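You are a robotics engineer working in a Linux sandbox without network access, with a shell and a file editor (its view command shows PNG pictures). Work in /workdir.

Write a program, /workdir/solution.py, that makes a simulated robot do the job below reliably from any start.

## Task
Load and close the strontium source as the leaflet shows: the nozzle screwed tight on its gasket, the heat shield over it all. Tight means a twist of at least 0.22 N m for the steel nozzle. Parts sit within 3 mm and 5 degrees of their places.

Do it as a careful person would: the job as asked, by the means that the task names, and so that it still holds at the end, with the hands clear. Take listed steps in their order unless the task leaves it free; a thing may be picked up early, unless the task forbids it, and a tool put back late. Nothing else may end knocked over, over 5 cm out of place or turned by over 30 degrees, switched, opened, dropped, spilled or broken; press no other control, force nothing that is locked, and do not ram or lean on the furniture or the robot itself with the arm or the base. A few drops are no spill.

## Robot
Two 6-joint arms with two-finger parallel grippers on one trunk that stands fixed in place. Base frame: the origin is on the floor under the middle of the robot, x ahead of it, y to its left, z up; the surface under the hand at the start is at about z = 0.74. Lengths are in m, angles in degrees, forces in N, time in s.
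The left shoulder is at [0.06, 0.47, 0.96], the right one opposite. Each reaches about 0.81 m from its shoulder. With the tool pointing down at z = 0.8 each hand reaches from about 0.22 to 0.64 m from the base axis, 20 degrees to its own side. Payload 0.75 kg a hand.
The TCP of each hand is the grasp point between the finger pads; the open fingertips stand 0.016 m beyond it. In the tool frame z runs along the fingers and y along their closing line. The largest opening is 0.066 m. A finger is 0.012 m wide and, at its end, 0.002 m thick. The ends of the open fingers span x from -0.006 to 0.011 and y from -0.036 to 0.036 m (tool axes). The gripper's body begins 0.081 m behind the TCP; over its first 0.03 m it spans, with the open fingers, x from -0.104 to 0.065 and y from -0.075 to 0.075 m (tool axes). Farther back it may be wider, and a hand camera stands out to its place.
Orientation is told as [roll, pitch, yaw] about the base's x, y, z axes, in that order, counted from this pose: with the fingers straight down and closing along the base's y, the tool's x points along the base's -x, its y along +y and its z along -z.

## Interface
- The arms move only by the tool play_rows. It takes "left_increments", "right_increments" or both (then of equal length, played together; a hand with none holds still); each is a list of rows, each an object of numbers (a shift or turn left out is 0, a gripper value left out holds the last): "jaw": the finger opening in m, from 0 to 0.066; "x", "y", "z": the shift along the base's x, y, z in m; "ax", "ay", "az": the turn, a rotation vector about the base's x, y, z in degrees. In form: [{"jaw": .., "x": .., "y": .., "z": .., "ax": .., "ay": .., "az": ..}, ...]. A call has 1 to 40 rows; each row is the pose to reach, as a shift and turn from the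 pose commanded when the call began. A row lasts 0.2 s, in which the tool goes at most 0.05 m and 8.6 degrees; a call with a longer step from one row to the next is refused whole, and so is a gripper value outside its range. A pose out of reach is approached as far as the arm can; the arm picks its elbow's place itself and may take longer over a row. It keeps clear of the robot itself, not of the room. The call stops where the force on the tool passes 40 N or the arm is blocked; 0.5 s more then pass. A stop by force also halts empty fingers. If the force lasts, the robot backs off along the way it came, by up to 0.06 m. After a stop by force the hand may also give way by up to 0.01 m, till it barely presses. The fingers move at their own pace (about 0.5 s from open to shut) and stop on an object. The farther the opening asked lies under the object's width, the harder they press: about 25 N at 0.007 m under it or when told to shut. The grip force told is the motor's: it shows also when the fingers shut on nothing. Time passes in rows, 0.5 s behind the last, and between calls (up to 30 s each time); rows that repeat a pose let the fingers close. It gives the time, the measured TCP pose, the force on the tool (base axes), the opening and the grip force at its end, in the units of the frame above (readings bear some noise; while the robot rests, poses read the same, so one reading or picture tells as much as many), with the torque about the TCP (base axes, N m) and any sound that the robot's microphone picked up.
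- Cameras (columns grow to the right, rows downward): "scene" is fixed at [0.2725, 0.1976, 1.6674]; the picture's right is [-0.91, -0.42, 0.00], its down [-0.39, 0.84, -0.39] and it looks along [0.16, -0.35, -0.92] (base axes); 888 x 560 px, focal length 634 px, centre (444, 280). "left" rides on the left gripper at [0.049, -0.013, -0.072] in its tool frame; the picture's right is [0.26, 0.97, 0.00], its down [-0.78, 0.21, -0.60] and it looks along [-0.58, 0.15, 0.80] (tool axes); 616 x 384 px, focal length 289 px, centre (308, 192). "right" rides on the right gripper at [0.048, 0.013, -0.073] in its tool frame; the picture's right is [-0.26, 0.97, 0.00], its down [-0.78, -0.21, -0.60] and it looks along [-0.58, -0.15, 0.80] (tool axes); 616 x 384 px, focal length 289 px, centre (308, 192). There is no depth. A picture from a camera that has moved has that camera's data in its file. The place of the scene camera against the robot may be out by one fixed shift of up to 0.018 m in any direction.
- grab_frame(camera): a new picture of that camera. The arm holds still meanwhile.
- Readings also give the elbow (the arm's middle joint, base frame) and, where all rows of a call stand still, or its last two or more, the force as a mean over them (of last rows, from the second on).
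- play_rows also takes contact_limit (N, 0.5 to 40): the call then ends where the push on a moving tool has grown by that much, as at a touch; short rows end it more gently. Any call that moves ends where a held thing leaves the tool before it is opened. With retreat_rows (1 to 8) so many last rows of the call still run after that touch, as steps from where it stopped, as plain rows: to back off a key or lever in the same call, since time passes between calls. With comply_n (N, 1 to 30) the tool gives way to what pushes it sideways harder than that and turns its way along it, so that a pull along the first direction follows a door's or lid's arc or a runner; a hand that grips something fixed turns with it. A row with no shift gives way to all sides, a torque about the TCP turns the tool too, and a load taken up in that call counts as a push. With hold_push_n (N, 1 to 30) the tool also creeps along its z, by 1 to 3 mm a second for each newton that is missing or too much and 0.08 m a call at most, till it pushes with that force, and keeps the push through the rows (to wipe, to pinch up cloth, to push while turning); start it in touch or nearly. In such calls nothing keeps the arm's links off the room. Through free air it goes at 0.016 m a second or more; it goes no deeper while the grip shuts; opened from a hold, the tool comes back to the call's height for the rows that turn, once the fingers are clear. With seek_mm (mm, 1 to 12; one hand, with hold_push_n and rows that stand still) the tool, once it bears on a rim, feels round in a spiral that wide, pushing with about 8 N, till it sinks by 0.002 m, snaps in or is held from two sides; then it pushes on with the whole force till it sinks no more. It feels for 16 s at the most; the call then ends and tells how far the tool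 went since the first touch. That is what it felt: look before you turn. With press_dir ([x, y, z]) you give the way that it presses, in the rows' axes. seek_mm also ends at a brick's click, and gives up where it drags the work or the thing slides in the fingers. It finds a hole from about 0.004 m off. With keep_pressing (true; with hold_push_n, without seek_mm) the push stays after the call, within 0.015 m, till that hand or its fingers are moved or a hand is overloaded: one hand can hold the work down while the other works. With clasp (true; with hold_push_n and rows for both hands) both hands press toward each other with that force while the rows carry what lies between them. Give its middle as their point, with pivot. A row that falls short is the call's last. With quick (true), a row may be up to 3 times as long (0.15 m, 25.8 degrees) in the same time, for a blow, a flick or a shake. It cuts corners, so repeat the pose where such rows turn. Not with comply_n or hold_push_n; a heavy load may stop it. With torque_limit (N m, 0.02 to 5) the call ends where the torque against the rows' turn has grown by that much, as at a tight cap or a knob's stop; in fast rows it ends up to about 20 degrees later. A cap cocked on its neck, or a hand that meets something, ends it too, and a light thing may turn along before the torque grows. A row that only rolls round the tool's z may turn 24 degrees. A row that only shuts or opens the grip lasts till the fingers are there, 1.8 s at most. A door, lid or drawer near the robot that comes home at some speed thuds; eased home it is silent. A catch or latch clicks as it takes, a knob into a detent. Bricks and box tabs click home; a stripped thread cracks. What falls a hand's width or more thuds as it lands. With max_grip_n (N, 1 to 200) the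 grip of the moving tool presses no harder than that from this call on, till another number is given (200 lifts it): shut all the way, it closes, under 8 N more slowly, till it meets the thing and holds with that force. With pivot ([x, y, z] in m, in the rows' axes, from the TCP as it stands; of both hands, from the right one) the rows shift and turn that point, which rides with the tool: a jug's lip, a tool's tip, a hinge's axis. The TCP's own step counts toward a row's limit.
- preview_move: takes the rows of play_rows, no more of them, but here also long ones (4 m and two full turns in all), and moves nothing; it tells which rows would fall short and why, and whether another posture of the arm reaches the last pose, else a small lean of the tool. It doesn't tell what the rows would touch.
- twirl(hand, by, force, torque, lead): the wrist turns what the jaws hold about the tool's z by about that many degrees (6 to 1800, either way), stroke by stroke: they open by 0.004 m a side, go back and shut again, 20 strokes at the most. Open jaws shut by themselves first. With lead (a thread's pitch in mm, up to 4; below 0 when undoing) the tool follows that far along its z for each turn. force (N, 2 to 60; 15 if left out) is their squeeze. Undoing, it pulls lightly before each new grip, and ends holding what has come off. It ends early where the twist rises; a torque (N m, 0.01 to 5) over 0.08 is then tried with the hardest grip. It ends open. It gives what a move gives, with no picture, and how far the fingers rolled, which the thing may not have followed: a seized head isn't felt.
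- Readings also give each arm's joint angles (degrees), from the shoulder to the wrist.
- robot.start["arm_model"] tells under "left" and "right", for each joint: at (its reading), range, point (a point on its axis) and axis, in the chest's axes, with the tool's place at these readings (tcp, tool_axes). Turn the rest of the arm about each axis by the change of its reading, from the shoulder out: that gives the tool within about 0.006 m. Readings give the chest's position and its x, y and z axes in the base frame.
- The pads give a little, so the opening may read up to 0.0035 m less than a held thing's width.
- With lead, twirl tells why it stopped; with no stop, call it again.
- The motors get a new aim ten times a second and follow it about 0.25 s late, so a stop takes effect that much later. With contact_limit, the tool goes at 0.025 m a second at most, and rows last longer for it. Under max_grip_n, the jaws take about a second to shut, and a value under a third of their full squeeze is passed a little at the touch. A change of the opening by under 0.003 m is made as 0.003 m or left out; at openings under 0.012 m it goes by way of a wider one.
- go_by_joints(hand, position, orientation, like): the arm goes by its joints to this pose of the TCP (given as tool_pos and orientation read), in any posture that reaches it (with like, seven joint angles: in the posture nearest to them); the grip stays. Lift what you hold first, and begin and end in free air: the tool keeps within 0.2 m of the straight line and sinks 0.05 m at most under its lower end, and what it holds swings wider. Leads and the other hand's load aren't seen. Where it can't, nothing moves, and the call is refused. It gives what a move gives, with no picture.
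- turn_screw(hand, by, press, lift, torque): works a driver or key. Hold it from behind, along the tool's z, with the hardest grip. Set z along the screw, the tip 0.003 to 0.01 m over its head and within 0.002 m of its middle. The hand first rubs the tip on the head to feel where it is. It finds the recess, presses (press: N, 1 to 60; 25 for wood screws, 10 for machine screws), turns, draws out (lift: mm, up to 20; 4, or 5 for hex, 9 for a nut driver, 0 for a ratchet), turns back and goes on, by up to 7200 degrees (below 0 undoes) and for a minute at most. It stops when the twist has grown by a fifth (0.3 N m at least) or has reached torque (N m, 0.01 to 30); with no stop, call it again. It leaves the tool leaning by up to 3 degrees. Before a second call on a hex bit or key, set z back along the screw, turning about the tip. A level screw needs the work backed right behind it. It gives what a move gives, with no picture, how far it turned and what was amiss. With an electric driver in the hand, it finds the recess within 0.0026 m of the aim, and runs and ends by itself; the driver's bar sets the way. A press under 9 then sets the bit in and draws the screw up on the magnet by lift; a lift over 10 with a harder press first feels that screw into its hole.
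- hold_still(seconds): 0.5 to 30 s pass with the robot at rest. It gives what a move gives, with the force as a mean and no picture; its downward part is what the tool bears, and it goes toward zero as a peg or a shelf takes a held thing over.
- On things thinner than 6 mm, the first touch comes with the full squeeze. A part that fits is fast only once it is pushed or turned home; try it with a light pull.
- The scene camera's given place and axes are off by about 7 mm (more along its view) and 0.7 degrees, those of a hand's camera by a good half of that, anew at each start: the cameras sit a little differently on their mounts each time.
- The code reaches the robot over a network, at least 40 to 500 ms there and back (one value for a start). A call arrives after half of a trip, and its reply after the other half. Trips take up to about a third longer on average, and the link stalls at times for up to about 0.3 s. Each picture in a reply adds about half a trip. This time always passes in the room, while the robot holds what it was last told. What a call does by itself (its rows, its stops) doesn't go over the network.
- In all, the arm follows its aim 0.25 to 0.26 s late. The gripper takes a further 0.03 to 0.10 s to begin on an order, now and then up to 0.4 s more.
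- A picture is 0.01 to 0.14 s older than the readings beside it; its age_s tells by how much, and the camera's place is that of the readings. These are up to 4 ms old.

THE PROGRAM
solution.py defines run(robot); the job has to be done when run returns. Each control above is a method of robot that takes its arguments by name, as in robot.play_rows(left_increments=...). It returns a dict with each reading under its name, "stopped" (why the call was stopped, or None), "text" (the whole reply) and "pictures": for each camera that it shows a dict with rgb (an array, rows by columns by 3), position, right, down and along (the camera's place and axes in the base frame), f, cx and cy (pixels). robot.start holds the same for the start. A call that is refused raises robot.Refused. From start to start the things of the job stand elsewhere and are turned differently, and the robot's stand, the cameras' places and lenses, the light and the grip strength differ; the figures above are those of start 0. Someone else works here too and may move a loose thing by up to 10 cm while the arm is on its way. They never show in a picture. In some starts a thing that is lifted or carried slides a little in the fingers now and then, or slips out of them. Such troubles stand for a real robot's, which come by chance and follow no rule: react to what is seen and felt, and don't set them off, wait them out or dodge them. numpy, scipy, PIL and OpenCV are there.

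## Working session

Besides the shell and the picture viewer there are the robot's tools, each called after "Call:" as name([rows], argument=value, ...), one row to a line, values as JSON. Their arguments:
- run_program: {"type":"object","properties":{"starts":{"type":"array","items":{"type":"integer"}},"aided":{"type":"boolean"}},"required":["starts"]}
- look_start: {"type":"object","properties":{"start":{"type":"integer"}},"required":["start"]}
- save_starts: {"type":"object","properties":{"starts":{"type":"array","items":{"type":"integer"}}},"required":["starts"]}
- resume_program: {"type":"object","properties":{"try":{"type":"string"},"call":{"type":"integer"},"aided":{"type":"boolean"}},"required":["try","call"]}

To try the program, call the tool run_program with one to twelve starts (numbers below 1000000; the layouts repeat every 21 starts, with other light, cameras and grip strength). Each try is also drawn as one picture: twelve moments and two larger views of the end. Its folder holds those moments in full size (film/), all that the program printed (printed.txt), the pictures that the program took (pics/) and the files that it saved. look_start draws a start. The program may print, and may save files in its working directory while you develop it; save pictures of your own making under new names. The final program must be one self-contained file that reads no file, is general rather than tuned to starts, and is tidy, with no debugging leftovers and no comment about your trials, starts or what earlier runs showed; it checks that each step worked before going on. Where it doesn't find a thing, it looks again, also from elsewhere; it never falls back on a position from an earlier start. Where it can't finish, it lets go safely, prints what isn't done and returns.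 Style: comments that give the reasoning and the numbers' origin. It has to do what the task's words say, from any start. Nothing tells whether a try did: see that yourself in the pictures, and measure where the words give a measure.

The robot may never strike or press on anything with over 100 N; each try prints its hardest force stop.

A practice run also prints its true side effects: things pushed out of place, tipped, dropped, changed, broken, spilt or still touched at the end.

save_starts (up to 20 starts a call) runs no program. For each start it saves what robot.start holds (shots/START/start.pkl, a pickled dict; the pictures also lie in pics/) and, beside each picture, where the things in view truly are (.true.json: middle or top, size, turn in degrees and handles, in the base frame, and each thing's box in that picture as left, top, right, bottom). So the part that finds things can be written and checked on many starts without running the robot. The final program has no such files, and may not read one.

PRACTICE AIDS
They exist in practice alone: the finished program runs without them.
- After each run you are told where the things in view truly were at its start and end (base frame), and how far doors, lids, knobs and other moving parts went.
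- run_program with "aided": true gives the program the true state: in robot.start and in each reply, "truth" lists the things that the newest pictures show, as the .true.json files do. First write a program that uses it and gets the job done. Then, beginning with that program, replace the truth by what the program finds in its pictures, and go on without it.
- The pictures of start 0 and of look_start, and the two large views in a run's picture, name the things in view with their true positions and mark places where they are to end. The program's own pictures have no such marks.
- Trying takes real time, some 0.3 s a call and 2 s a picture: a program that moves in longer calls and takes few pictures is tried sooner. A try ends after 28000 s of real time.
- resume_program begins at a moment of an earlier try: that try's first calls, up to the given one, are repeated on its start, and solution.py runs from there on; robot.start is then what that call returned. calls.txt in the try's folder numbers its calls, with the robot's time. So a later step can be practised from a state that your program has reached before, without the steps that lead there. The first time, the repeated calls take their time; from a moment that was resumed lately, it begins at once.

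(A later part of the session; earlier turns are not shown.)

```bash
cd /workdir && cat src/h_job.py | head -420
```

```text
# --------------------------------------------------------------------- job

# Views of the source for each arm's calibration: swing from the line to its shoulder, lean and sideways tilt
# (degrees), distance (m) and finger opening (m). They differ enough to tell the joints' offsets apart.
CALIBRATION_VIEWS = [(0, 10, 0, 0.24, OPEN), (35, 15, 6, 0.2, 0.04), (-35, 15, -6, 0.2, OPEN),
                     (-15, 35, 6, 0.18, 0.04), (20, 30, -6, 0.16, OPEN), (0, 5, 0, 0.16, OPEN)]
# Where a part is aimed, beside the measured mouth of its seat, at the first try and at the later ones.
SEARCH = np.array([(0, 0, 0), (0, 0, 0), (0.6, 0, 0), (-0.3, 0.5, 0), (-0.3, -0.5, 0)]) * MM
# The nozzle's lower end over the body's top when it stands loose on its thread, and when it is screwed home.
NOZZLE_LOOSE, NOZZLE_HOME = 10.8 * MM, 6.5 * MM
# The task asks for 0.22 N m. The reading is good to about 0.05 N m, so half as much again is aimed at;
# if the fingers slip before that, the lower figure will do.
TWIST_WANTED, TWIST_ENOUGH = 0.34, 0.27


class Job:
    def __init__(self, robot):
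        self.robot = robot
        self.arms = [Arm(robot, name) for name in SIDE]
        self.parts = make_parts()
        self.crucible, self.slug, self.gasket, self.nozzle, self.shield = self.parts[2:]
        self.room = Room(self.arms, self.parts)
        self.scene_error = np.zeros(3)           # from where the scene camera puts things to where they are
        self.anchors = {}                        # for each arm, its last posture at the source and its error there
        self.seated = []
        self.twists = []                         # all readings of the twist on the nozzle
        self.tight = False

    # ---- finding things

    def overviews(self):
        """Pictures of the whole mat: three by the scene camera, then some by each hand from high up."""
        for _ in range(3):
            self.room.park(*self.arms)
            yield View(self.robot.grab_frame(camera="scene")["pictures"]["scene"]).moved(frame(self.scene_error))
        for arm in self.arms:
            for lookout in LOOKOUTS[arm.name]:
                self.room.park(*self.arms)
                arm.glide(lookout)
                view = arm.look()
                arm.glide(PARKED[arm.name])
                yield view

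    def begin(self):
        """Find source, leaflet and parts, and calibrate the arms."""
        room = self.room
        for arm in self.arms:
            arm.glide(PARKED[arm.name])          # the hands start high over the table, and this leads up and back
        for view in self.overviews():
            room.source, score = source_from_above(view)
            LOG('source', room.source[:3, 3], 'score %.2f' % score)
            if score > 0.55:
                break
        else:
            raise Trouble("the source is not to be seen")
        scene, from_above = next(self.overviews()) if view.arm else view, room.source[:3, 3]
        room.leaflet = find_leaflet(scene, room.source)[1]
        self.survey(scene)
        self.calibrate()
        if view is scene:
            self.scene_error = (room.source[:3, 3] - from_above) * [1, 1, 0]
        room.leaflet = shifted(room.leaflet, self.scene_error)
        for part in self.parts:
            part.pose = None
        LOG('scene error', self.scene_error / MM)

    def search(self, view, part):
        """Matches (score, pose), best first, of a loose part anywhere on this job's mat."""
        room, centre = self.room, np.r_[self.room.source[:2, 3], TABLE]
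        view, others = room.screened(view, part), [one for one in self.parts if one is not part and one.pose is not None]

        def allowed(places):
            return room.on_mat(places, -0.04) & (norm((places - centre)[:, :2]) > FLANGE_RADIUS) \
                & view.shows(places) & ~room.behind_leaflet(places, view.eye)

        # In its block the slug is hard to tell from above, so there the block is looked for.
        matches = [match for height, lying in part.rests if height != SLUG_HOLE[2]
                   for match in find_part(view, part, centre + height * UP, 0.45, lying, allowed)
                   if all(norm(part.middle(match[1]) - one.middle(one.pose)) > 0.9 * (part.radius + one.radius) for one in others)]
        score, block = find_block(view, part, centre, 0.45, allowed) if part is self.slug else (0, None)
        if score > 0.15:
            room.stands[part] = [[*carry(block, [x, 0, 0])[:2], 24 * MM, TABLE + 22 * MM] for x in np.linspace(-60, 60, 6) * MM]
            matches.append((score, block @ frame(SLUG_HOLE)))
        return sorted(matches, key=lambda match: -match[0])

    def survey(self, view):
        """Bring the loose parts' places up to date from an overview, beginning with those easiest to tell."""
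        grain = view.grain(1.0)
        loose = [part for part in (self.shield, self.gasket, *self.parts[:2], self.slug, self.crucible, self.nozzle)
                 if part not in self.seated]
        for part in loose:
            if part.pose is not None and not view.arm and best_match(view, part, [part.pose], 0.01, grain)[0] < 0.6 * part.score:
                part.pose = None
        for part in (part for part in loose if part.pose is None):
            matches = [pose for score, pose in self.search(view, part) if score > 0.15
                       and all(norm(part.middle(pose) - place) > 0.02 for place in part.not_at)]
            if matches:
                self.note(part, matches[0])
                part.score = best_match(view, part, [part.pose], 0.01, grain)[0]
                LOG('   survey', part.name, (part.pose[:3, 3] / MM).round(), 'tilt %d score %.2f' % (tilt_of(part.pose) / DEG, part.score))

    def note(self, part, pose):
        part.pose = pose
        if part is self.gasket and pose[2, 3] > TABLE + PEG_SHOULDER / 2:
            PEG.pose = frame([*pose[:2, 3], TABLE])
            self.room.stands[part] = PEG.posts()

    def calibrate(self):
        room = self.room
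        calibration = Calibration(self.arms, room.source)
        for arm in self.arms:
            good, located = 0, False
            for swing, lean, tilt, distance, jaw in CALIBRATION_VIEWS * 2:
                target = room.source[:3, 3]
                try:
                    if not room.visit(arm, target, outward(arm, target) + swing * DEG, lean * DEG, distance, tilt * DEG, jaw):
                        continue
                    views = [arm.look()]
                    if not located:
                        for opening in (0.04, 0.014):
                            arm.set_jaw(opening)
                            views.append(arm.look())
                        arm.mount = find_mount(views)
                except Trouble as trouble:
                    print(trouble)
                    continue
                for view in views:
                    view.refresh()
                    fingers = fit_fingers(view)
                    LOG(arm.name, 'fingers %.2f' % fingers.share, (gap(view.tool, fingers.pose)[:3] / MM).round(2))
                    if fingers.share > 0.6:
                        located = True
                        calibration.add(view, fingers, fingers=True)
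                        calibration.solve()
                view = views[0]
                view.refresh()
                fit = fit_shape([view], source_shape, calibration.source, [5 * MM] * 3 + [2 * DEG] * 3, (8, 6, 4, 3, 2, 2))
                if fit.share < 0.7:
                    fit = first_source_fit(view, calibration.source)
                LOG(arm.name, 'source %.2f' % fit.share, (gap(calibration.source, fit.pose) / ([MM] * 3 + [DEG] * 3)).round(2))
                if fit.share > 0.6:
                    good += 1
                    calibration.add(view, fit)
                    calibration.solve()
                    room.source = calibration.source
                if good >= len(CALIBRATION_VIEWS) and located:
                    break
            if good < 4 or not located:
                raise Trouble("the %s camera cannot be calibrated on the source" % arm.name)
            room.park(arm)
        LOG('cal', room.source[:3, 3], [(arm.zero / DEG).round(2) for arm in self.arms])

    def anchored(self, view, part, needed=False):
        """A hand camera's view for measuring a part at the source, which it is lined up with.

        What is left after the calibration is mostly under a millimetre, but up to 4 mm in unusual postures.
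        """
        source, arm = self.room.source, view.arm
        joints, motion = self.anchors.get(arm, (np.inf, None))
        kept = np.abs(view.joints - joints).max() < 0.3 * DEG
        motion = motion if kept else np.eye(4)
        bare = self.room.screened(view.moved(motion), None)
        for scale, reaches, enough in ((1, (4, 3, 2, 2), 0.68), (4, (8, 6, 4, 3, 2, 2), 0.5)):
            spread = spread_about(source, frame(view.eye), np.repeat([0.7 * MM, 0.25 * DEG], 3) * scale)
            fit = fit_shape([bare], source_shape, source, spread, reaches)
            LOG('      anchor', view.arm.name, 'kept' * int(kept), 'share %.2f n %d' % (fit.share, fit.count), (gap(source, fit.pose) / ([MM] * 3 + [DEG] * 3)).round(2))
            if fit.share > enough and fit.count > 40:
                motion, kept = source @ invert(fit.pose) @ motion, True
                self.anchors[arm] = (view.joints, motion)
                break
        if needed and not kept:
            raise Trouble("the %s camera cannot make out the source" % arm.name)
        return self.room.screened(view.moved(motion), part)

    # ---- taking a part

    def sight(self, arm, part, views, reach):
        """Look at a resting part once more and fit it in all these views. Tells whether it is there."""
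        views.append(self.room.screened(arm.look(), part))
        score, fit = fit_resting(views[-1:], part, part.middle(part.pose), reach)
        KEEP('sight', views[-1], (part.name, fit.pose))
        LOG('   sight', part.name, 'score %.2f share %.2f' % (score, fit.share), (gap(part.pose, fit.pose)[:3] / MM).round(1))
        if score < part.least_score:
            return False
        if norm(part.middle(fit.pose) - part.middle(part.pose)) > 6 * MM:
            del views[:-1]                       # it has been moved since the earlier views
        if len(views) > 1:
            score, fit = fit_resting(views, part, part.middle(fit.pose), 4 * MM)
            LOG('     both score %.2f share %.2f' % (score, fit.share), (fit.place / MM).round(1))
        LOG('     truth', TRUE(part, fit.pose, self.room.source))
        self.note(part, fit.pose)
        return True

    def approach(self, part, seat):
        """Look at a part from the side, and then along the way in. Gives (part, arm, tool pose, hold) for
        taking it, or for taking another part that is in the way; None if either is not there."""
        room, views, middle = self.room, [], part.middle(part.pose)
        grasp = plan_grasp(room, part, seat)
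        arm = grasp[0] if grasp else min(self.arms, key=lambda arm: norm(middle - SHOULDER[arm.name]))
        facing = bearing(np.cross(grasp[1][:3, 1], UP)) if grasp else 0
        across = min(facing + np.array([-115, -65, 65, 115]) * DEG, key=lambda azimuth: abs(wrap(azimuth - outward(arm, middle))))
        if not (room.visit(arm, middle, across, 15 * DEG, 0.15 + 2 * part.radius) and self.sight(arm, part, views, 0.03)):
            return part.dismiss()
        # Slug and gasket stay on their stands, which are not to be moved.
        others = [one for one in self.parts if one.pose is not None and one not in (part, self.slug, self.gasket, *self.seated)]
        other = seat and in_the_way(room, part, seat, others)
        if other:
            LOG('   in the way', other.name)
            return self.approach(other, None)
        for _ in range(3):
            before, grasp = part.pose, plan_grasp(room, part, seat)
            if not grasp:
                print("no hand can take the %s where it seems to be" % part.name)
                return part.dismiss()
            arm, tool, hold = grasp
            room.park(room.other(arm))
            room.travel(arm, backed(tool), jaw=OPEN)
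            if not self.sight(arm, part, views, 0.02):
                part.pose = None
                return None
            if norm(part.middle(before) - part.middle(part.pose)) < 5 * MM and before[:3, 2] @ part.pose[:3, 2] > 0.98:
                # The same grasp on the part as it was last measured.
                swing = turn(np.cross(before[:3, 2], part.pose[:3, 2]))
                return part, arm, frame(part.pose[:3, 3], swing) @ frame(-before[:3, 3]) @ tool, hold
        raise Trouble("the %s does not keep its place" % part.name)

    def pick_up(self, part, arm, tool, hold):
        """From the backed-off pose of a grasp, take the part and lift it."""
        arm.move([backed(tool, 0.025)], 0.008, jaw=part.width(hold) + TAKING_ROOM)
        for _ in range(3):
            arm.move([tool], 0.004, rest=2)
            LOG('   at grasp', (tool[:3, :3].T @ gap(tool, arm.pose)[:3] / MM).round(1), (gap(tool, arm.pose)[3:] / DEG).round(1))
            if near(arm.pose, tool, 2.5 * MM, 2 * DEG):
                break
        part.handle()
        arm.grip(part.grip_force)
        LOG('   gripped', arm.width, arm.squeeze)
        if not arm.grips(part.width(hold)):
            part.pose = None
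            raise Trouble("the fingers have missed the %s" % part.name)
        arm.part, arm.hold, part.pose = part, hold, None
        arm.move([shifted(arm.pose, 0.02 * UP)], 0.004, free=False, rest=0)
        arm.move([shifted(arm.pose, (BACK_OFF - 0.02) * UP)], 0.008)

    def fetch(self, part, seat):
        """Find a loose part and pick it up, or first another one that is in its way."""
        for view in self.overviews():
            self.survey(view)
            if part.pose is not None:
                grasp = self.approach(part, seat)
                if grasp:
                    return self.pick_up(*grasp)
                self.room.retries += 1
        part.not_at = []
        raise Trouble("the %s is not to be found" % part.name)

    # ---- seating a part

    def measure(self, arm):
        """Where the held part is, seen by its own hand's camera and by the other hand's from the side."""
        part = arm.part
        if not arm.grips(part.grip_width):
            raise Trouble("the %s has left the fingers" % part.name)
        views = [self.anchored(self.room.other(arm).look(), part, needed=True), self.anchored(arm.look(), part)]
        # A part seldom slides or swings far, so the fit of a wider search has to be clearly better.
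        score, fit = fit_held(views, part, arm.hold, 2.5 * MM, 6 * DEG)
        for swing, wanted, margin in ((24 * DEG, 1, 0.03), (75 * DEG, 0.45, 0.08)):
            if score < wanted:
                wide = fit_held(views, part, arm.hold, 10 * MM, swing)
                score, fit = wide if wide[0] > score + margin else (score, fit)
        for view in views:
            KEEP('held', view, (part.name, fit.pose))
        LOG('   held score %.2f share %.2f n %d' % (score, fit.share, fit.count), 'moved', (arm.pose[:3, :3].T @ gap(arm.pose @ arm.hold, fit.pose)[:3] / MM).round(2),
            (arm.pose[:3, :3].T @ gap(arm.pose @ arm.hold, fit.pose)[3:] / DEG).round(1), 'force', arm.force)
        LOG('     truth', TRUE(part, fit.pose, self.room.source))
        if score < 0.33:
            raise Trouble("the %s cannot be made out in the fingers" % part.name)
        arm.hold = invert(arm.pose) @ fit.pose
        return fit.pose

    def observe(self, arm, seat, tool):
        """Bring the other hand's camera to where it sees the seat from the side, clear of the tool's way."""
        observer, target = self.room.other(arm), seat.at(seat.gate)
        straight, facing = outward(observer, target), bearing(np.cross(tool[:3, 1], UP))
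        swing = min(wrap(facing + np.array([-90, 90]) * DEG - straight), key=abs)
        self.room.visit(observer, target, straight + np.clip(swing, -25 * DEG, 25 * DEG), 40 * DEG,
                        0.15 + 1.5 * arm.part.radius, coming=[tool, backed(tool)])

    def present(self, arm, seat):
        """Hold the part over its seat and measure it there. Gives the height at which it is to be let go."""
        for _ in range(3):
            planned = arm.hold
            tool = plan_seating(self.room, arm, arm.part, planned, seat)[1]
            if tool is None:
                break
            release = (tool @ planned)[2, 3]
            self.room.travel(arm, shifted(tool, (seat.clear + 0.025 - release) * UP))
            self.observe(arm, seat, tool)
            self.measure(arm)
            if alike(arm.hold, planned):
                return release
        raise Trouble("the %s cannot be seated as it is held" % arm.part.name)

    def insert(self, arm, seat):
        def upright(height):
            """The tool's pose that holds the part upright over its seat."""
            return frame(seat.at(height), righted(arm.pose @ arm.hold)[:3, :3]) @ invert(arm.hold)

        release, planned = self.present(arm, seat), arm.hold
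        arm.move([upright(seat.clear + 0.015), upright(seat.gate + 8 * MM)], 3 * MM, rest=2)
        for search in SEARCH:
            pose = self.measure(arm)
            if not alike(arm.hold, planned):
                raise Trouble("the %s has shifted in the fingers" % arm.part.name)
            if tilt_of(pose) > 1.5 * DEG or norm(pose[:3, 3] - seat.at(seat.gate + 7 * MM)) > 4 * MM:
                arm.move([upright(seat.gate + 14 * MM), upright(seat.gate + 8 * MM)], 2 * MM, rest=2)
                self.measure(arm)
            arm.thread(arm.hold[:3, 3], seat.at(seat.gate) + search, 3.5 * MM)
            pose = self.measure(arm)
            off, depth = norm(pose[:2, 3] - seat.place[:2]), seat.gate - pose[2, 3]
            LOG('   off', ((pose[:2, 3] - seat.place[:2]) / MM).round(2), 'depth %.1f tilt %.1f' % (depth / MM, tilt_of(pose) / DEG))
            # A part that has caught on the rim swings in the fingers, so its middle may sink all the same.
            if depth > 2 * MM and off < 5 * MM and tilt_of(pose) < 12 * DEG:
                break
            arm.move([shifted(arm.pose, (depth + 9 * MM) * UP)], 3 * MM, free=False)
        else:
            raise Trouble("the %s does not go in" % arm.part.name)
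        for height in np.linspace(pose[2, 3], release, int(max(pose[2, 3] - release + 0.011, 0) / 0.012) + 1)[1:]:
            arm.move([upright(height)], 2.5 * MM, free=False, rest=2)
            LOG('   down', (((arm.pose @ arm.hold)[:3, 3] - seat.at(height)) / MM).round(1), 'left %.1f' % ((height - seat.place[2]) / MM), arm.force)
            if (arm.pose @ arm.hold)[2, 3] > height + 8 * MM:
                break                            # the hand wedges it in the bore; let go, it slides home
        self.let_go(arm)

    def let_go(self, arm):
        part = arm.part
        arm.relax()
        part.pose, arm.part = arm.pose @ arm.hold, None
        arm.set_jaw(part.width(arm.hold) + LEAVING_ROOM)
        arm.move([backed(arm.pose)], 0.006, free=False)

    def put_down(self, arm):
        """Put the held part on the mat, to take it afresh."""
        self.room.park(self.room.other(arm))
        tool = plan_resting(self.room, arm, self.seat_of(arm.part))
        LOG('   put down', (tool @ arm.hold)[:3, 3], 'tilt %d' % (tilt_of(tool @ arm.hold) / DEG))
        self.room.travel(arm, shifted(tool, BACK_OFF * UP))
        arm.move([shifted(tool, 0.012 * UP)], 0.006)
        with suppress(Trouble):                  # a stop here only means that the part has met the mat early
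            arm.move([shifted(tool, -1 * MM * UP)], 0.003, free=False, rest=2)
        part = arm.part
        self.let_go(arm)
        self.room.park(arm)
        part.pose = None                         # it may topple or roll, so it is looked for anew

    def inspect(self, part, seat):
        """The pose of a part that sits or sticks in its seat, seen by both hands' cameras; None if it is not there."""
        target = seat.at(max(seat.gate, seat.place[2] + part.length / 2))
        for arm in filter(parked, self.arms):
            self.room.visit(arm, target, outward(arm, target), 35 * DEG, 0.15 + 1.5 * part.radius)
        views = [self.anchored(arm.look(), part) for arm in self.arms]
        for view in views:
            KEEP('seated', view, (part.name, seat.pose))
        for low, high in ((-0.5 * MM, 1.5 * MM), (3 * MM, seat.gate - seat.place[2] + 3 * MM)):
            score, fit = fit_seated(views, part, seat, low, high)
            LOG('   inspect score %.2f share %.2f' % (score, fit.share), ((fit.place - seat.place) / MM).round(1), 'tilt %.1f' % (tilt_of(fit.pose) / DEG))
            LOG('     truth', TRUE(part, fit.pose, self.room.source))
            if score > 0.35:                     # a part gets 0.49 or more, an empty seat 0.26 at the most
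                return fit.pose
        return None

    def seat_of(self, part):
        """The depths were measured on seated parts."""
        source = self.room.source
        top, neck = source[2, 3], source[2, 3] + NECK_HEIGHT
        clear = max([neck] + [one.pose[2, 3] + one.length for one in self.seated if one is not part])
        if part in self.parts[:2]:
            return Seat(frame(carry(source, HOLES[self.parts.index(part)] - 32 * MM * UP)), top, clear)
        crucible = top - 20 * MM
        rim = crucible + self.crucible.length
        height, gate = {self.crucible: (crucible, neck), self.slug: (crucible + 3.5 * MM, rim), self.gasket: (neck, rim),
                        self.nozzle: (top + NOZZLE_LOOSE, neck + self.gasket.length), self.shield: (top - BODY_HEIGHT, top)}[part]
        return Seat(frame([*source[:2, 3], height]), gate, clear)

    def raise_load(self, arm, seat):
        """Draw a held part straight up, if it is in its seat or low over it."""
        place = (arm.pose @ arm.hold)[:3, 3]
        if norm(place[:2] - seat.place[:2]) < 0.02 and place[2] < seat.clear + 0.01:
            arm.move([shifted(arm.pose, (seat.clear + 0.02 - place[2]) * UP)], 0.004, free=False)

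    def take_out(self, part, seat):
        """Take up a part that sticks in its seat."""
        grasp = plan_grasp(self.room, part, seat)
        if not grasp:
            raise Trouble("no hand can take the %s out" % part.name)
        arm, tool, _ = grasp
        self.room.park(self.room.other(arm))
        self.room.travel(arm, backed(tool))
        self.pick_up(part, *grasp)
        self.raise_load(arm, seat)

    def recover(self, seat):
        """After a trouble: find out whether the part is still held, get clear and park the empty hands."""
        for arm in self.arms:
            with suppress(Trouble):
                if arm.part:
                    arm.grip(arm.part.grip_force)
                    arm.part = arm.part if arm.grips(arm.part.width(arm.hold)) else None
                if arm.part:
                    self.raise_load(arm, seat)
                else:
                    arm.set_jaw(arm.jaw or arm.width + TAKING_ROOM)
                    if arm.pose[2, 3] < seat.clear + 0.02:
                        arm.move([backed(arm.pose)], 0.006, free=False)
                if arm.adrift or not arm.part:
                    self.room.park(arm)
        self.room.retries += 1
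```

```bash
cd /workdir && cat src/h_job.py | tail -n +421; cat src/f_room.py
```

```text
    def install(self, part):
        """Fetch a part, put it in and check it; after a trouble, go on from the state that things are in."""
        LOG('==', part.name)
        seat, maybe_in, misses, troubles = self.seat_of(part), False, 0, 0
        self.room.retries = 0
        for _ in range(24):
            KEEP('state', None, SNAP(self))
            arm = next((arm for arm in self.arms if arm.part), None)
            try:
                if arm is None and not maybe_in:
                    self.fetch(part, seat)
                elif arm is None:
                    part.pose, maybe_in = self.inspect(part, seat), False
                    if part.pose is not None and abs(part.pose[2, 3] - seat.place[2]) < 2.8 * MM and tilt_of(part.pose) < 5 * DEG:
                        part.pose = seat.pose
                        return self.seated.append(part)
                    if part.pose is not None:
                        print("the %s is not home and is taken out again" % part.name)
                        self.take_out(part, seat)
                # A part that keeps missing its seat is taken afresh; not the gasket, which is hard to get off the mat.
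                elif arm.part is part and (misses < 3 or part is self.gasket) \
                        and plan_seating(self.room, arm, part, arm.hold, seat)[1] is not None:
                    maybe_in, misses = True, misses + 1
                    self.insert(arm, seat)
                else:
                    maybe_in, misses = False, 0
                    self.put_down(arm)
            except Trouble as trouble:
                print(trouble)
                LOG('TROUBLE', trouble)
                maybe_in, troubles = part.handled, troubles + 1
                self.recover(seat)
                if troubles > 7:
                    break
        raise Trouble("the %s could not be put in" % part.name)

    # ---- tightening the nozzle

    def stroke(self, arm, start):
        """One turning stroke from the tool's start pose. Gives the highest twist that the nozzle has borne."""
        nozzle, axis = self.nozzle, self.nozzle.pose[:3, 3]
        facing, turned, peak = outward(arm, axis) + STROKE / 2, 0, 0
        if not near(arm.pose, start, 0.03, 20 * DEG):
            self.room.travel(arm, backed(start), jaw=nozzle.grip_width + TAKING_ROOM)
        for _ in range(2):
            if not near(arm.pose, start, 4 * MM, 4 * DEG):
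                arm.move([start], 0.004, rest=2)
                arm.relax()
        arm.follow([swivelled(arm, axis, facing)], free=False)
        arm.grip(FULL_GRIP)
        LOG('   grip', arm.width, arm.squeeze, arm.force, (gap(start, arm.pose) / ([MM] * 3 + [DEG] * 3)).round(1), 'truth', TRUE(nozzle, nozzle.pose, None))
        if not arm.grips(nozzle.grip_width):
            raise Trouble("the fingers have missed the nozzle")
        twist = 0
        while turned < STROKE and peak < TWIST_WANTED:
            # On the gasket the twist grows by 0.04 N m a degree, so short steps follow its first rise.
            turned += (1.5 if twist > 0.1 else 7.5) * DEG
            arm.follow([swivelled(arm, axis, facing - turned)], free=False, rest=0)
            self.twists.append(-arm.torque @ arm.pose[:3, 2])
            # Most readings are those of the free-running thread: they tell the wrist's own friction.
            before, twist = twist, self.twists[-1] - np.clip(np.median(self.twists), 0.04, 0.12)
            peak = max(peak, (before + twist) / 2)
            LOG('        turned %.1f twist %.2f' % (turned / DEG, self.twists[-1]), arm.width, arm.force, (gap(start, arm.pose)[:3] / MM).round(1))
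        LOG('   stroke %.0f peak %.2f base %.2f' % (turned / DEG, peak, np.median(self.twists)), 'truth', TRUE(nozzle, nozzle.pose, None))
        arm.relax()
        arm.set_jaw(nozzle.grip_width + TAKING_ROOM)
        arm.follow([swivelled(arm, axis, facing - angle) for angle in np.linspace(turned, 0, 8)], free=False)
        return peak

    def tighten(self):
        """Screw the nozzle down until it bears the twist at a fresh grip too, and is seen to be home."""
        room, nozzle, seat = self.room, self.nozzle, self.seat_of(self.nozzle)
        home = room.source[2, 3] + NOZZLE_HOME
        room.park(*self.arms)
        KEEP('state', None, SNAP(self))
        # At this height the pads lie well on the nozzle's flats, and the fingertips clear the heaters by 15 mm.
        arm, start = plan_turning(room, seat.at(home + 26 * MM))
        LOG('== tighten', arm.name, 'lean %.0f' % (180 - tilt_of(start) / DEG))
        peaks = [0, 0]
        # The thread takes about twelve strokes.
        for _ in range(24):
            try:
                peaks.append(self.stroke(arm, start))
                if min(peaks[-2:]) > TWIST_WANTED or min(peaks[-3:]) > TWIST_ENOUGH:
                    arm.move([backed(arm.pose)], 0.006, free=False)
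                    nozzle.pose = self.inspect(nozzle, Seat(frame(seat.at(home)), seat.gate, seat.clear))
                    self.tight = nozzle.pose is not None and nozzle.pose[2, 3] < home + 1.5 * MM
                    nozzle.pose = frame(seat.at(home)) if self.tight else seat.pose
                    if self.tight:
                        return
                    raise Trouble("the nozzle binds before it is home")
            except Trouble as trouble:
                print(trouble)
                LOG('TROUBLE', trouble)
                self.recover(seat)
        raise Trouble("the nozzle could not be screwed tight")

    def leave(self):
        """Put down what is still held, get the hands clear, and tell what is not done."""
        for arm in sorted(self.arms, key=lambda arm: arm.part is None):
            for self.room.retries in range(6):
                with suppress(Trouble):
                    if arm.part:
                        self.raise_load(arm, self.seat_of(arm.part))
                        self.put_down(arm)
                    self.room.park(arm)
        undone = ["the %s is not in" % part.name for part in self.parts if part not in self.seated]
        undone += [] if self.tight else ["the nozzle is not tight"]
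        print("Not done: %s." % ", ".join(undone) if undone else "The source is loaded and closed.")


# ---------------------------------------------------------------- planning

# Balls (x, y, z, radius in mm, margins included) that cover a finger, y counted from its inner face,
# and the rest of the hand: rail, both camera housings and the wrist.
FINGER_BALLS = np.array([(x, y, z, 1.2) for z, xs, ys in ((14.5, (0.3, 4.6, 9), (1,)), (8, (-2, 4, 10.5), (1.3, 4.2)))
                         for x in xs for y in ys]
                        + [(x, 5.5, 0, 4.5) for x in (-3, 3.5, 10)] + [(x, 9, -13, 8) for x in (-5, 2.5, 10)]
                        + [(-5, 14, -30, 13), (9, 14, -30, 13), (-9, 21, -52, 21), (13, 21, -52, 21)]) * MM
HAND_BALLS = np.array([(x, y, -97, 26) for x in (-14, 14) for y in (-56, -19, 19, 56)]
                      + [(52, y, -78, 22) for y in (-12, 12)] + [(-85, y, -106, 27) for y in (-8, 8)]
                      + [(-50, 0, -112, 26), (0, 0, -140, 42), (0, 0, -195, 42)]) * MM
# A posture drawn in toward the shoulder, whatever the waist and the rolls: the hand is 0.3 m over the table.
TUCKED = np.array([np.nan, -25, 112, np.nan, 85, np.nan]) * DEG
PARKED = {name: frame([0.25, 0.5 * side, 1.08], tool_axes(0.15 * side, 0)) for name, side in SIDE.items()}
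# From these poses, higher than anything on the table, the hands' cameras overlook the mat.
LOOKOUTS = {name: [frame([0.3, y * side, 1.03], tool_axes(-0.2 * side, 0)) for y in (0.25, 0.05)] for name, side in SIDE.items()}
# After a setback a view is taken from aside or more steeply, by these degrees, lest the same glare or cover spoil it.
OTHER_VIEWS = [(0, 0), (35, -12), (-35, 12), (-50, -12), (50, 12)]
# Boxes by their lowest and highest corners: the robot's own deck, and what is fixed round the source's foot.
DECK = np.array([[(-999, -999, 0), (180, 999, 845)]]) * MM
FIXTURES = np.array([[(-63, -63, -99), (63, 63, 9)],                 # its base plate
                     [(-999, 325, -99), (999, 999, 110)],            # the higher table on the left
                     [(-999, -999, -99), (999, -362, 18)],           # the next job's leads and plugs
                     [(52, -999, -99), (999, -362, 105)]]) * MM      # and its chassis, with the handles


def off_boxes(points, boxes):
    return norm(np.maximum(boxes[:, 0] - points[:, None], points[:, None] - boxes[:, 1]).clip(0)).min(1)


def parked(arm):
    return near(arm.pose, PARKED[arm.name], 0.05, 20 * DEG)


def moved_balls(pose, balls):
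    return np.c_[carry(pose, balls[:, :3]), balls[:, 3]]


def arm_balls(arm, joints, width, loaded=False):
    """Balls in the base frame that cover an arm and, if loaded, what it holds."""
    tool = arm.pose_at(joints)
    fingers = FINGER_BALLS + [0, width / 2, 0, 0]
    load = [moved_balls(arm.hold, arm.part.balls())] if loaded and arm.part else []
    hand = np.vstack([fingers, fingers * [1, -1, 1, 1], HAND_BALLS] + load)
    elbow, wrist = elbow_of(arm.name, joints + arm.zero), carry(tool, -HAND * UP)
    forearm = np.c_[np.linspace(elbow, wrist, 6)[:-1], np.full(5, 0.045)]
    return np.vstack([moved_balls(tool, hand), forearm])


def behind_balls(balls, points, eye):
    sight, offset = unit(eye - points), balls[:, :3] - points[:, None]
    along = np.maximum((offset * sight[:, None]).sum(-1), 0)
    return ((offset ** 2).sum(-1) - along ** 2 < balls[:, 3] ** 2).any(1)


def behind_fingers(tool, width, points, eye):
    """A line of sight passes through a convex piece if it enters all its faces' planes before it leaves any."""
    hidden = np.zeros(len(points), bool)
    for planes, side in itertools.product(FINGER_PLANES, (-1, 1)):
        start, end = ((carry(invert(tool), places) * [1, side, 1] - [0, width / 2, 0]) @ planes[:, :3].T + planes[:, 3]
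                      for places in (points, eye))
        crossing = start / (start - end + 1e-12)
        hidden |= np.where(start > end, crossing, 0).max(1).clip(0) < np.where(start > end, 1, crossing).min(1).clip(None, 1)
    return hidden


def behind_part(part, pose, points, eye):
    return part.hides(carry(invert(pose), points), carry(invert(pose), eye))


def behind_posts(posts, points, eye):
    return np.any([behind(points, eye, radius, TABLE - 0.01, top, (x, y)) for x, y, radius, top in posts], axis=0)


class Room:
    """What the arms must keep off, and ways round it."""

    def __init__(self, arms, parts):
        self.arms, self.parts = arms, parts
        self.source = self.leaflet = None
        self.retries = 0                         # the setbacks with the present part; each changes views and grasps
        self.stands = {}                         # the posts of the slug's block and of the gasket's peg, by part

    def other(self, arm):
        return next(one for one in self.arms if one is not arm)

    def source_posts(self):
        """Upright cylinders (x, y, radius, top): flange, body and neck."""
        x, y, top = self.source[:3, 3]
        return [[x, y, FLANGE_RADIUS, top - BODY_HEIGHT + 2 * MM], [x, y, BODY_RADIUS, top], [x, y, NECK_RADIUS, top + NECK_HEIGHT]]

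    def posts(self, but=None):
        posts = self.source_posts() + [[x, y, 5.5 * MM, TABLE + 13 * MM] for x, y, _ in carry(self.source, SCREWS)]
        posts += [post for stand in self.stands.values() for post in stand]
        resting = [part for part in self.parts if part.pose is not None and part is not but]
        return np.array(posts + [post for part in resting for post in part.posts()])

    def on_mat(self, places, margin):
        """Which places lie that far within this job's part of the mat, between the table's edges and the tape."""
        x, y, _ = np.moveaxis(places - self.source[:3, 3], -1, 0)
        return np.min([x + 0.21, 0.21 - x, y + 0.3, 0.3 - y], axis=0) > margin

    def over_leaflet(self, points):
        x, y, z = np.moveaxis(carry(invert(self.leaflet), points), -1, 0)
        slope = (np.abs(x) * LEAFLET[2] + z * LEAFLET[0] - LEAFLET[0] * LEAFLET[2]) / np.hypot(LEAFLET[0], LEAFLET[2])
        return np.max([slope, np.abs(y) - LEAFLET[1], z - LEAFLET[2]], axis=0)

    def behind_leaflet(self, points, eye):
        return (self.over_leaflet(points + unit(eye - points) * np.arange(0, 0.4, 0.02)[:, None, None]) < 0.005).any(0)

    def screened(self, view, but):
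        """The view, knowing what all things but one (a part, or None for the source) hide in it."""
        view = copy.copy(view)
        poses = {part: part.pose for part in self.parts} | {arm.part: arm.pose @ arm.hold for arm in self.arms if arm.part}
        view.screens = [partial(behind_part, part, pose) for part, pose in poses.items() if part is not but and pose is not None]
        for arm in (arm for arm in self.arms if arm is not view.arm):
            view.screens += [partial(behind_balls, arm_balls(arm, arm.joints, arm.width)[2 * len(FINGER_BALLS):]),
                             partial(behind_fingers, arm.pose, arm.width)]
        if but is not None:
            view.screens.append(partial(behind_posts, self.source_posts() + self.stands.get(but, [])))
        return view

    def checker(self, arm=None, but=None, coming=()):
        """A function that tells by how much balls clear the things but one. For an arm's balls it minds the
        other arm too, where it is and at the tool poses that it is coming to."""
        posts, other = self.posts(but), self.other(arm)
        others = np.vstack([arm_balls(other, joints, other.width, loaded=True)
                            for joints in [other.joints] + [other.joints_for(tool) for tool in coming]])
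        on_table = invert(shifted(self.source, (TABLE - self.source[2, 3]) * UP))

        def clearance(balls):
            place, radius = balls[:, :3], balls[:, 3]
            beside, over = norm(place[:, None, :2] - posts[:, :2]) - posts[:, 2], place[:, 2:] - posts[:, 3]
            free = [np.where((beside > 0) & (over > 0), np.hypot(beside, over), np.maximum(beside, over)).min(1),
                    off_boxes(place, DECK), off_boxes(carry(on_table, place), FIXTURES),
                    place[:, 2] - TABLE + 5 * MM * (radius < 5 * MM),    # the fingertips may touch the mat
                    self.over_leaflet(place) - 0.008]
            if arm:
                free.append((norm(place[:, None] - others[:, :3]) - others[:, 3]).min(1) - 0.012)
            return (np.min(free, axis=0) - radius).min()

        return clearance

    def route(self, arm, goal):
        """Joint readings, a row each, from here to a posture; None if there is no free way.

        The way is the shortest through a few postures: both ends drawn back, raised or tucked in.
        """
        clearance = self.checker(arm)
        postures = [arm.joints, goal]
        for joints, far_end in zip(postures[:2], postures[::-1]):
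            tool = arm.pose_at(joints)
            postures += [arm.joints_for(shifted(backed(tool, back), rise * UP))
                         for back, rise in itertools.product((0, 0.05, 0.12), (0, 0.07, 0.15)) if back or rise]
            postures += [joints + share * np.nan_to_num(TUCKED - joints) for share in (0.3, 0.6, 1)]
            postures.append(np.r_[joints[0], np.where(np.isnan(TUCKED), far_end, TUCKED)[1:]])
        postures[2:] = [joints for joints in postures[2:] if ease(joints) > 0]

        def free(joints):
            return clearance(arm_balls(arm, joints, max(arm.width, arm.jaw), loaded=True))

        def rows(start, end):
            span = max(np.abs(end - start).max() / (6 * DEG), norm(arm.pose_at(start)[:3, 3] - arm.pose_at(end)[:3, 3]) / 0.03)
            return int(span) + 1

        def lack(joints):
            # Fast moves stray by a centimetre or so; near its ends a way need be no freer than they are.
            wanted = [at_end + 0.15 * norm(arm.pose_at(joints)[:3, 3] - place) - 2 * MM for place, at_end in ends]
            return max(min([0.02] + wanted) - free(joints), 0)

        ends = [(arm.pose_at(joints)[:3, 3], free(joints)) for joints in postures[:2]]
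        lengths, lacks = np.array([[rows(a, b) + 2.0 for a in postures] for b in postures]), {}
        while True:
            # Only the legs of the way that is shortest so far are checked; a tight one then counts as longer.
            before, corners = dijkstra(lengths, indices=1, return_predecessors=True)[1], [0]
            while corners[-1] != 1:
                corners.append(before[corners[-1]])
            legs = list(zip(corners, corners[1:]))
            if all(leg in lacks for leg in legs):
                break
            for a, b in set(legs) - set(lacks):
                lacks[a, b] = lacks[b, a] = max(map(lack, np.linspace(postures[a], postures[b], 2 * rows(postures[a], postures[b]) + 1)))
                lengths[a, b] = lengths[b, a] = lengths[a, b] + 4000 * lacks[a, b]
        LOG('      route', arm.name, corners, 'lack %.1f' % (max(lacks[leg] for leg in legs) / MM))
        if max(lacks[leg] for leg in legs) > 0.012:
            return None
        # Each leg's first row repeats the corner, so that the trailing arm does not cut it.
        return [joints for a, b in legs for joints in np.linspace(postures[a], postures[b], rows(postures[a], postures[b]) + 1)][1:]

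    def travel(self, arm, pose, jaw=None):
        path = self.route(arm, arm.joints_for(pose))
        if path is None:
            raise Trouble("there is no free way for the %s arm" % arm.name)
        # A short last row brings the arm gently to rest.
        arm.follow(path[:-1] + [0.2 * ([arm.joints] + path)[-2] + 0.8 * path[-1], path[-1]], jaw, rest=2)

    def park(self, *arms):
        """Out of the scene camera's and the other arm's way."""
        for arm in arms:
            if not parked(arm):
                self.travel(arm, PARKED[arm.name])
            if arm.adrift:
                arm.pin_aim()

    def visit(self, arm, target, azimuth, lean, distance, tilt=0.0, jaw=OPEN, coming=()):
        """Go to a free pose, as like the wished one as may be, whose camera sees the target over the fingertips.
        Tells whether there is one."""
        clearance, options, blocked = self.checker(arm, coming=coming), [], []
        sight = arm.mount[:3, :3] @ unit(np.array([0, -0.4, 1.0]))
        aside, steeper = np.array(OTHER_VIEWS[self.retries % len(OTHER_VIEWS)]) * DEG
        for swing, more, farther in itertools.product(np.arange(-75, 76, 15) * DEG, np.arange(-40, 61, 10) * DEG, np.arange(0, 0.16, 0.025)):
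            axes = tool_axes(azimuth + swing, lean + more) @ about_x(tilt)
            pose = frame(target - axes @ (arm.mount[:3, 3] + sight * (distance + farther)), axes)
            joints = arm.joints_for(pose)
            # With the forearm rolled over, its play tips the other way and spoils the calibration.
            rolled = max(abs(joints[3]) - 70 * DEG, 0) / 2
            options.append(((swing - aside) ** 2 + (more + steeper) ** 2 + (8 * farther) ** 2 + rolled ** 2, pose, joints))
        for cost, pose, joints in sorted(options, key=lambda option: option[0]):
            if ease(joints) < 0 or any(np.abs(joints - tried).max() < 20 * DEG for tried in blocked) or len(blocked) > 3:
                continue
            ray = np.linspace(target, carry(pose, arm.mount[:3, 3]), 12)[3:]
            if clearance(arm_balls(arm, joints, OPEN)) > 0.012 and self.checker(arm)(np.c_[ray, np.zeros(9)]) > 0:
                if self.route(arm, joints):
                    LOG('      visit', arm.name, 'cost %.2f dist %.3f lean %d' % (cost, norm(ray[-1] - target), 180 - tilt_of(pose) / DEG), (joints / DEG).round())
                    self.travel(arm, pose, jaw)
                    return True
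                blocked.append(joints)
        return False
```

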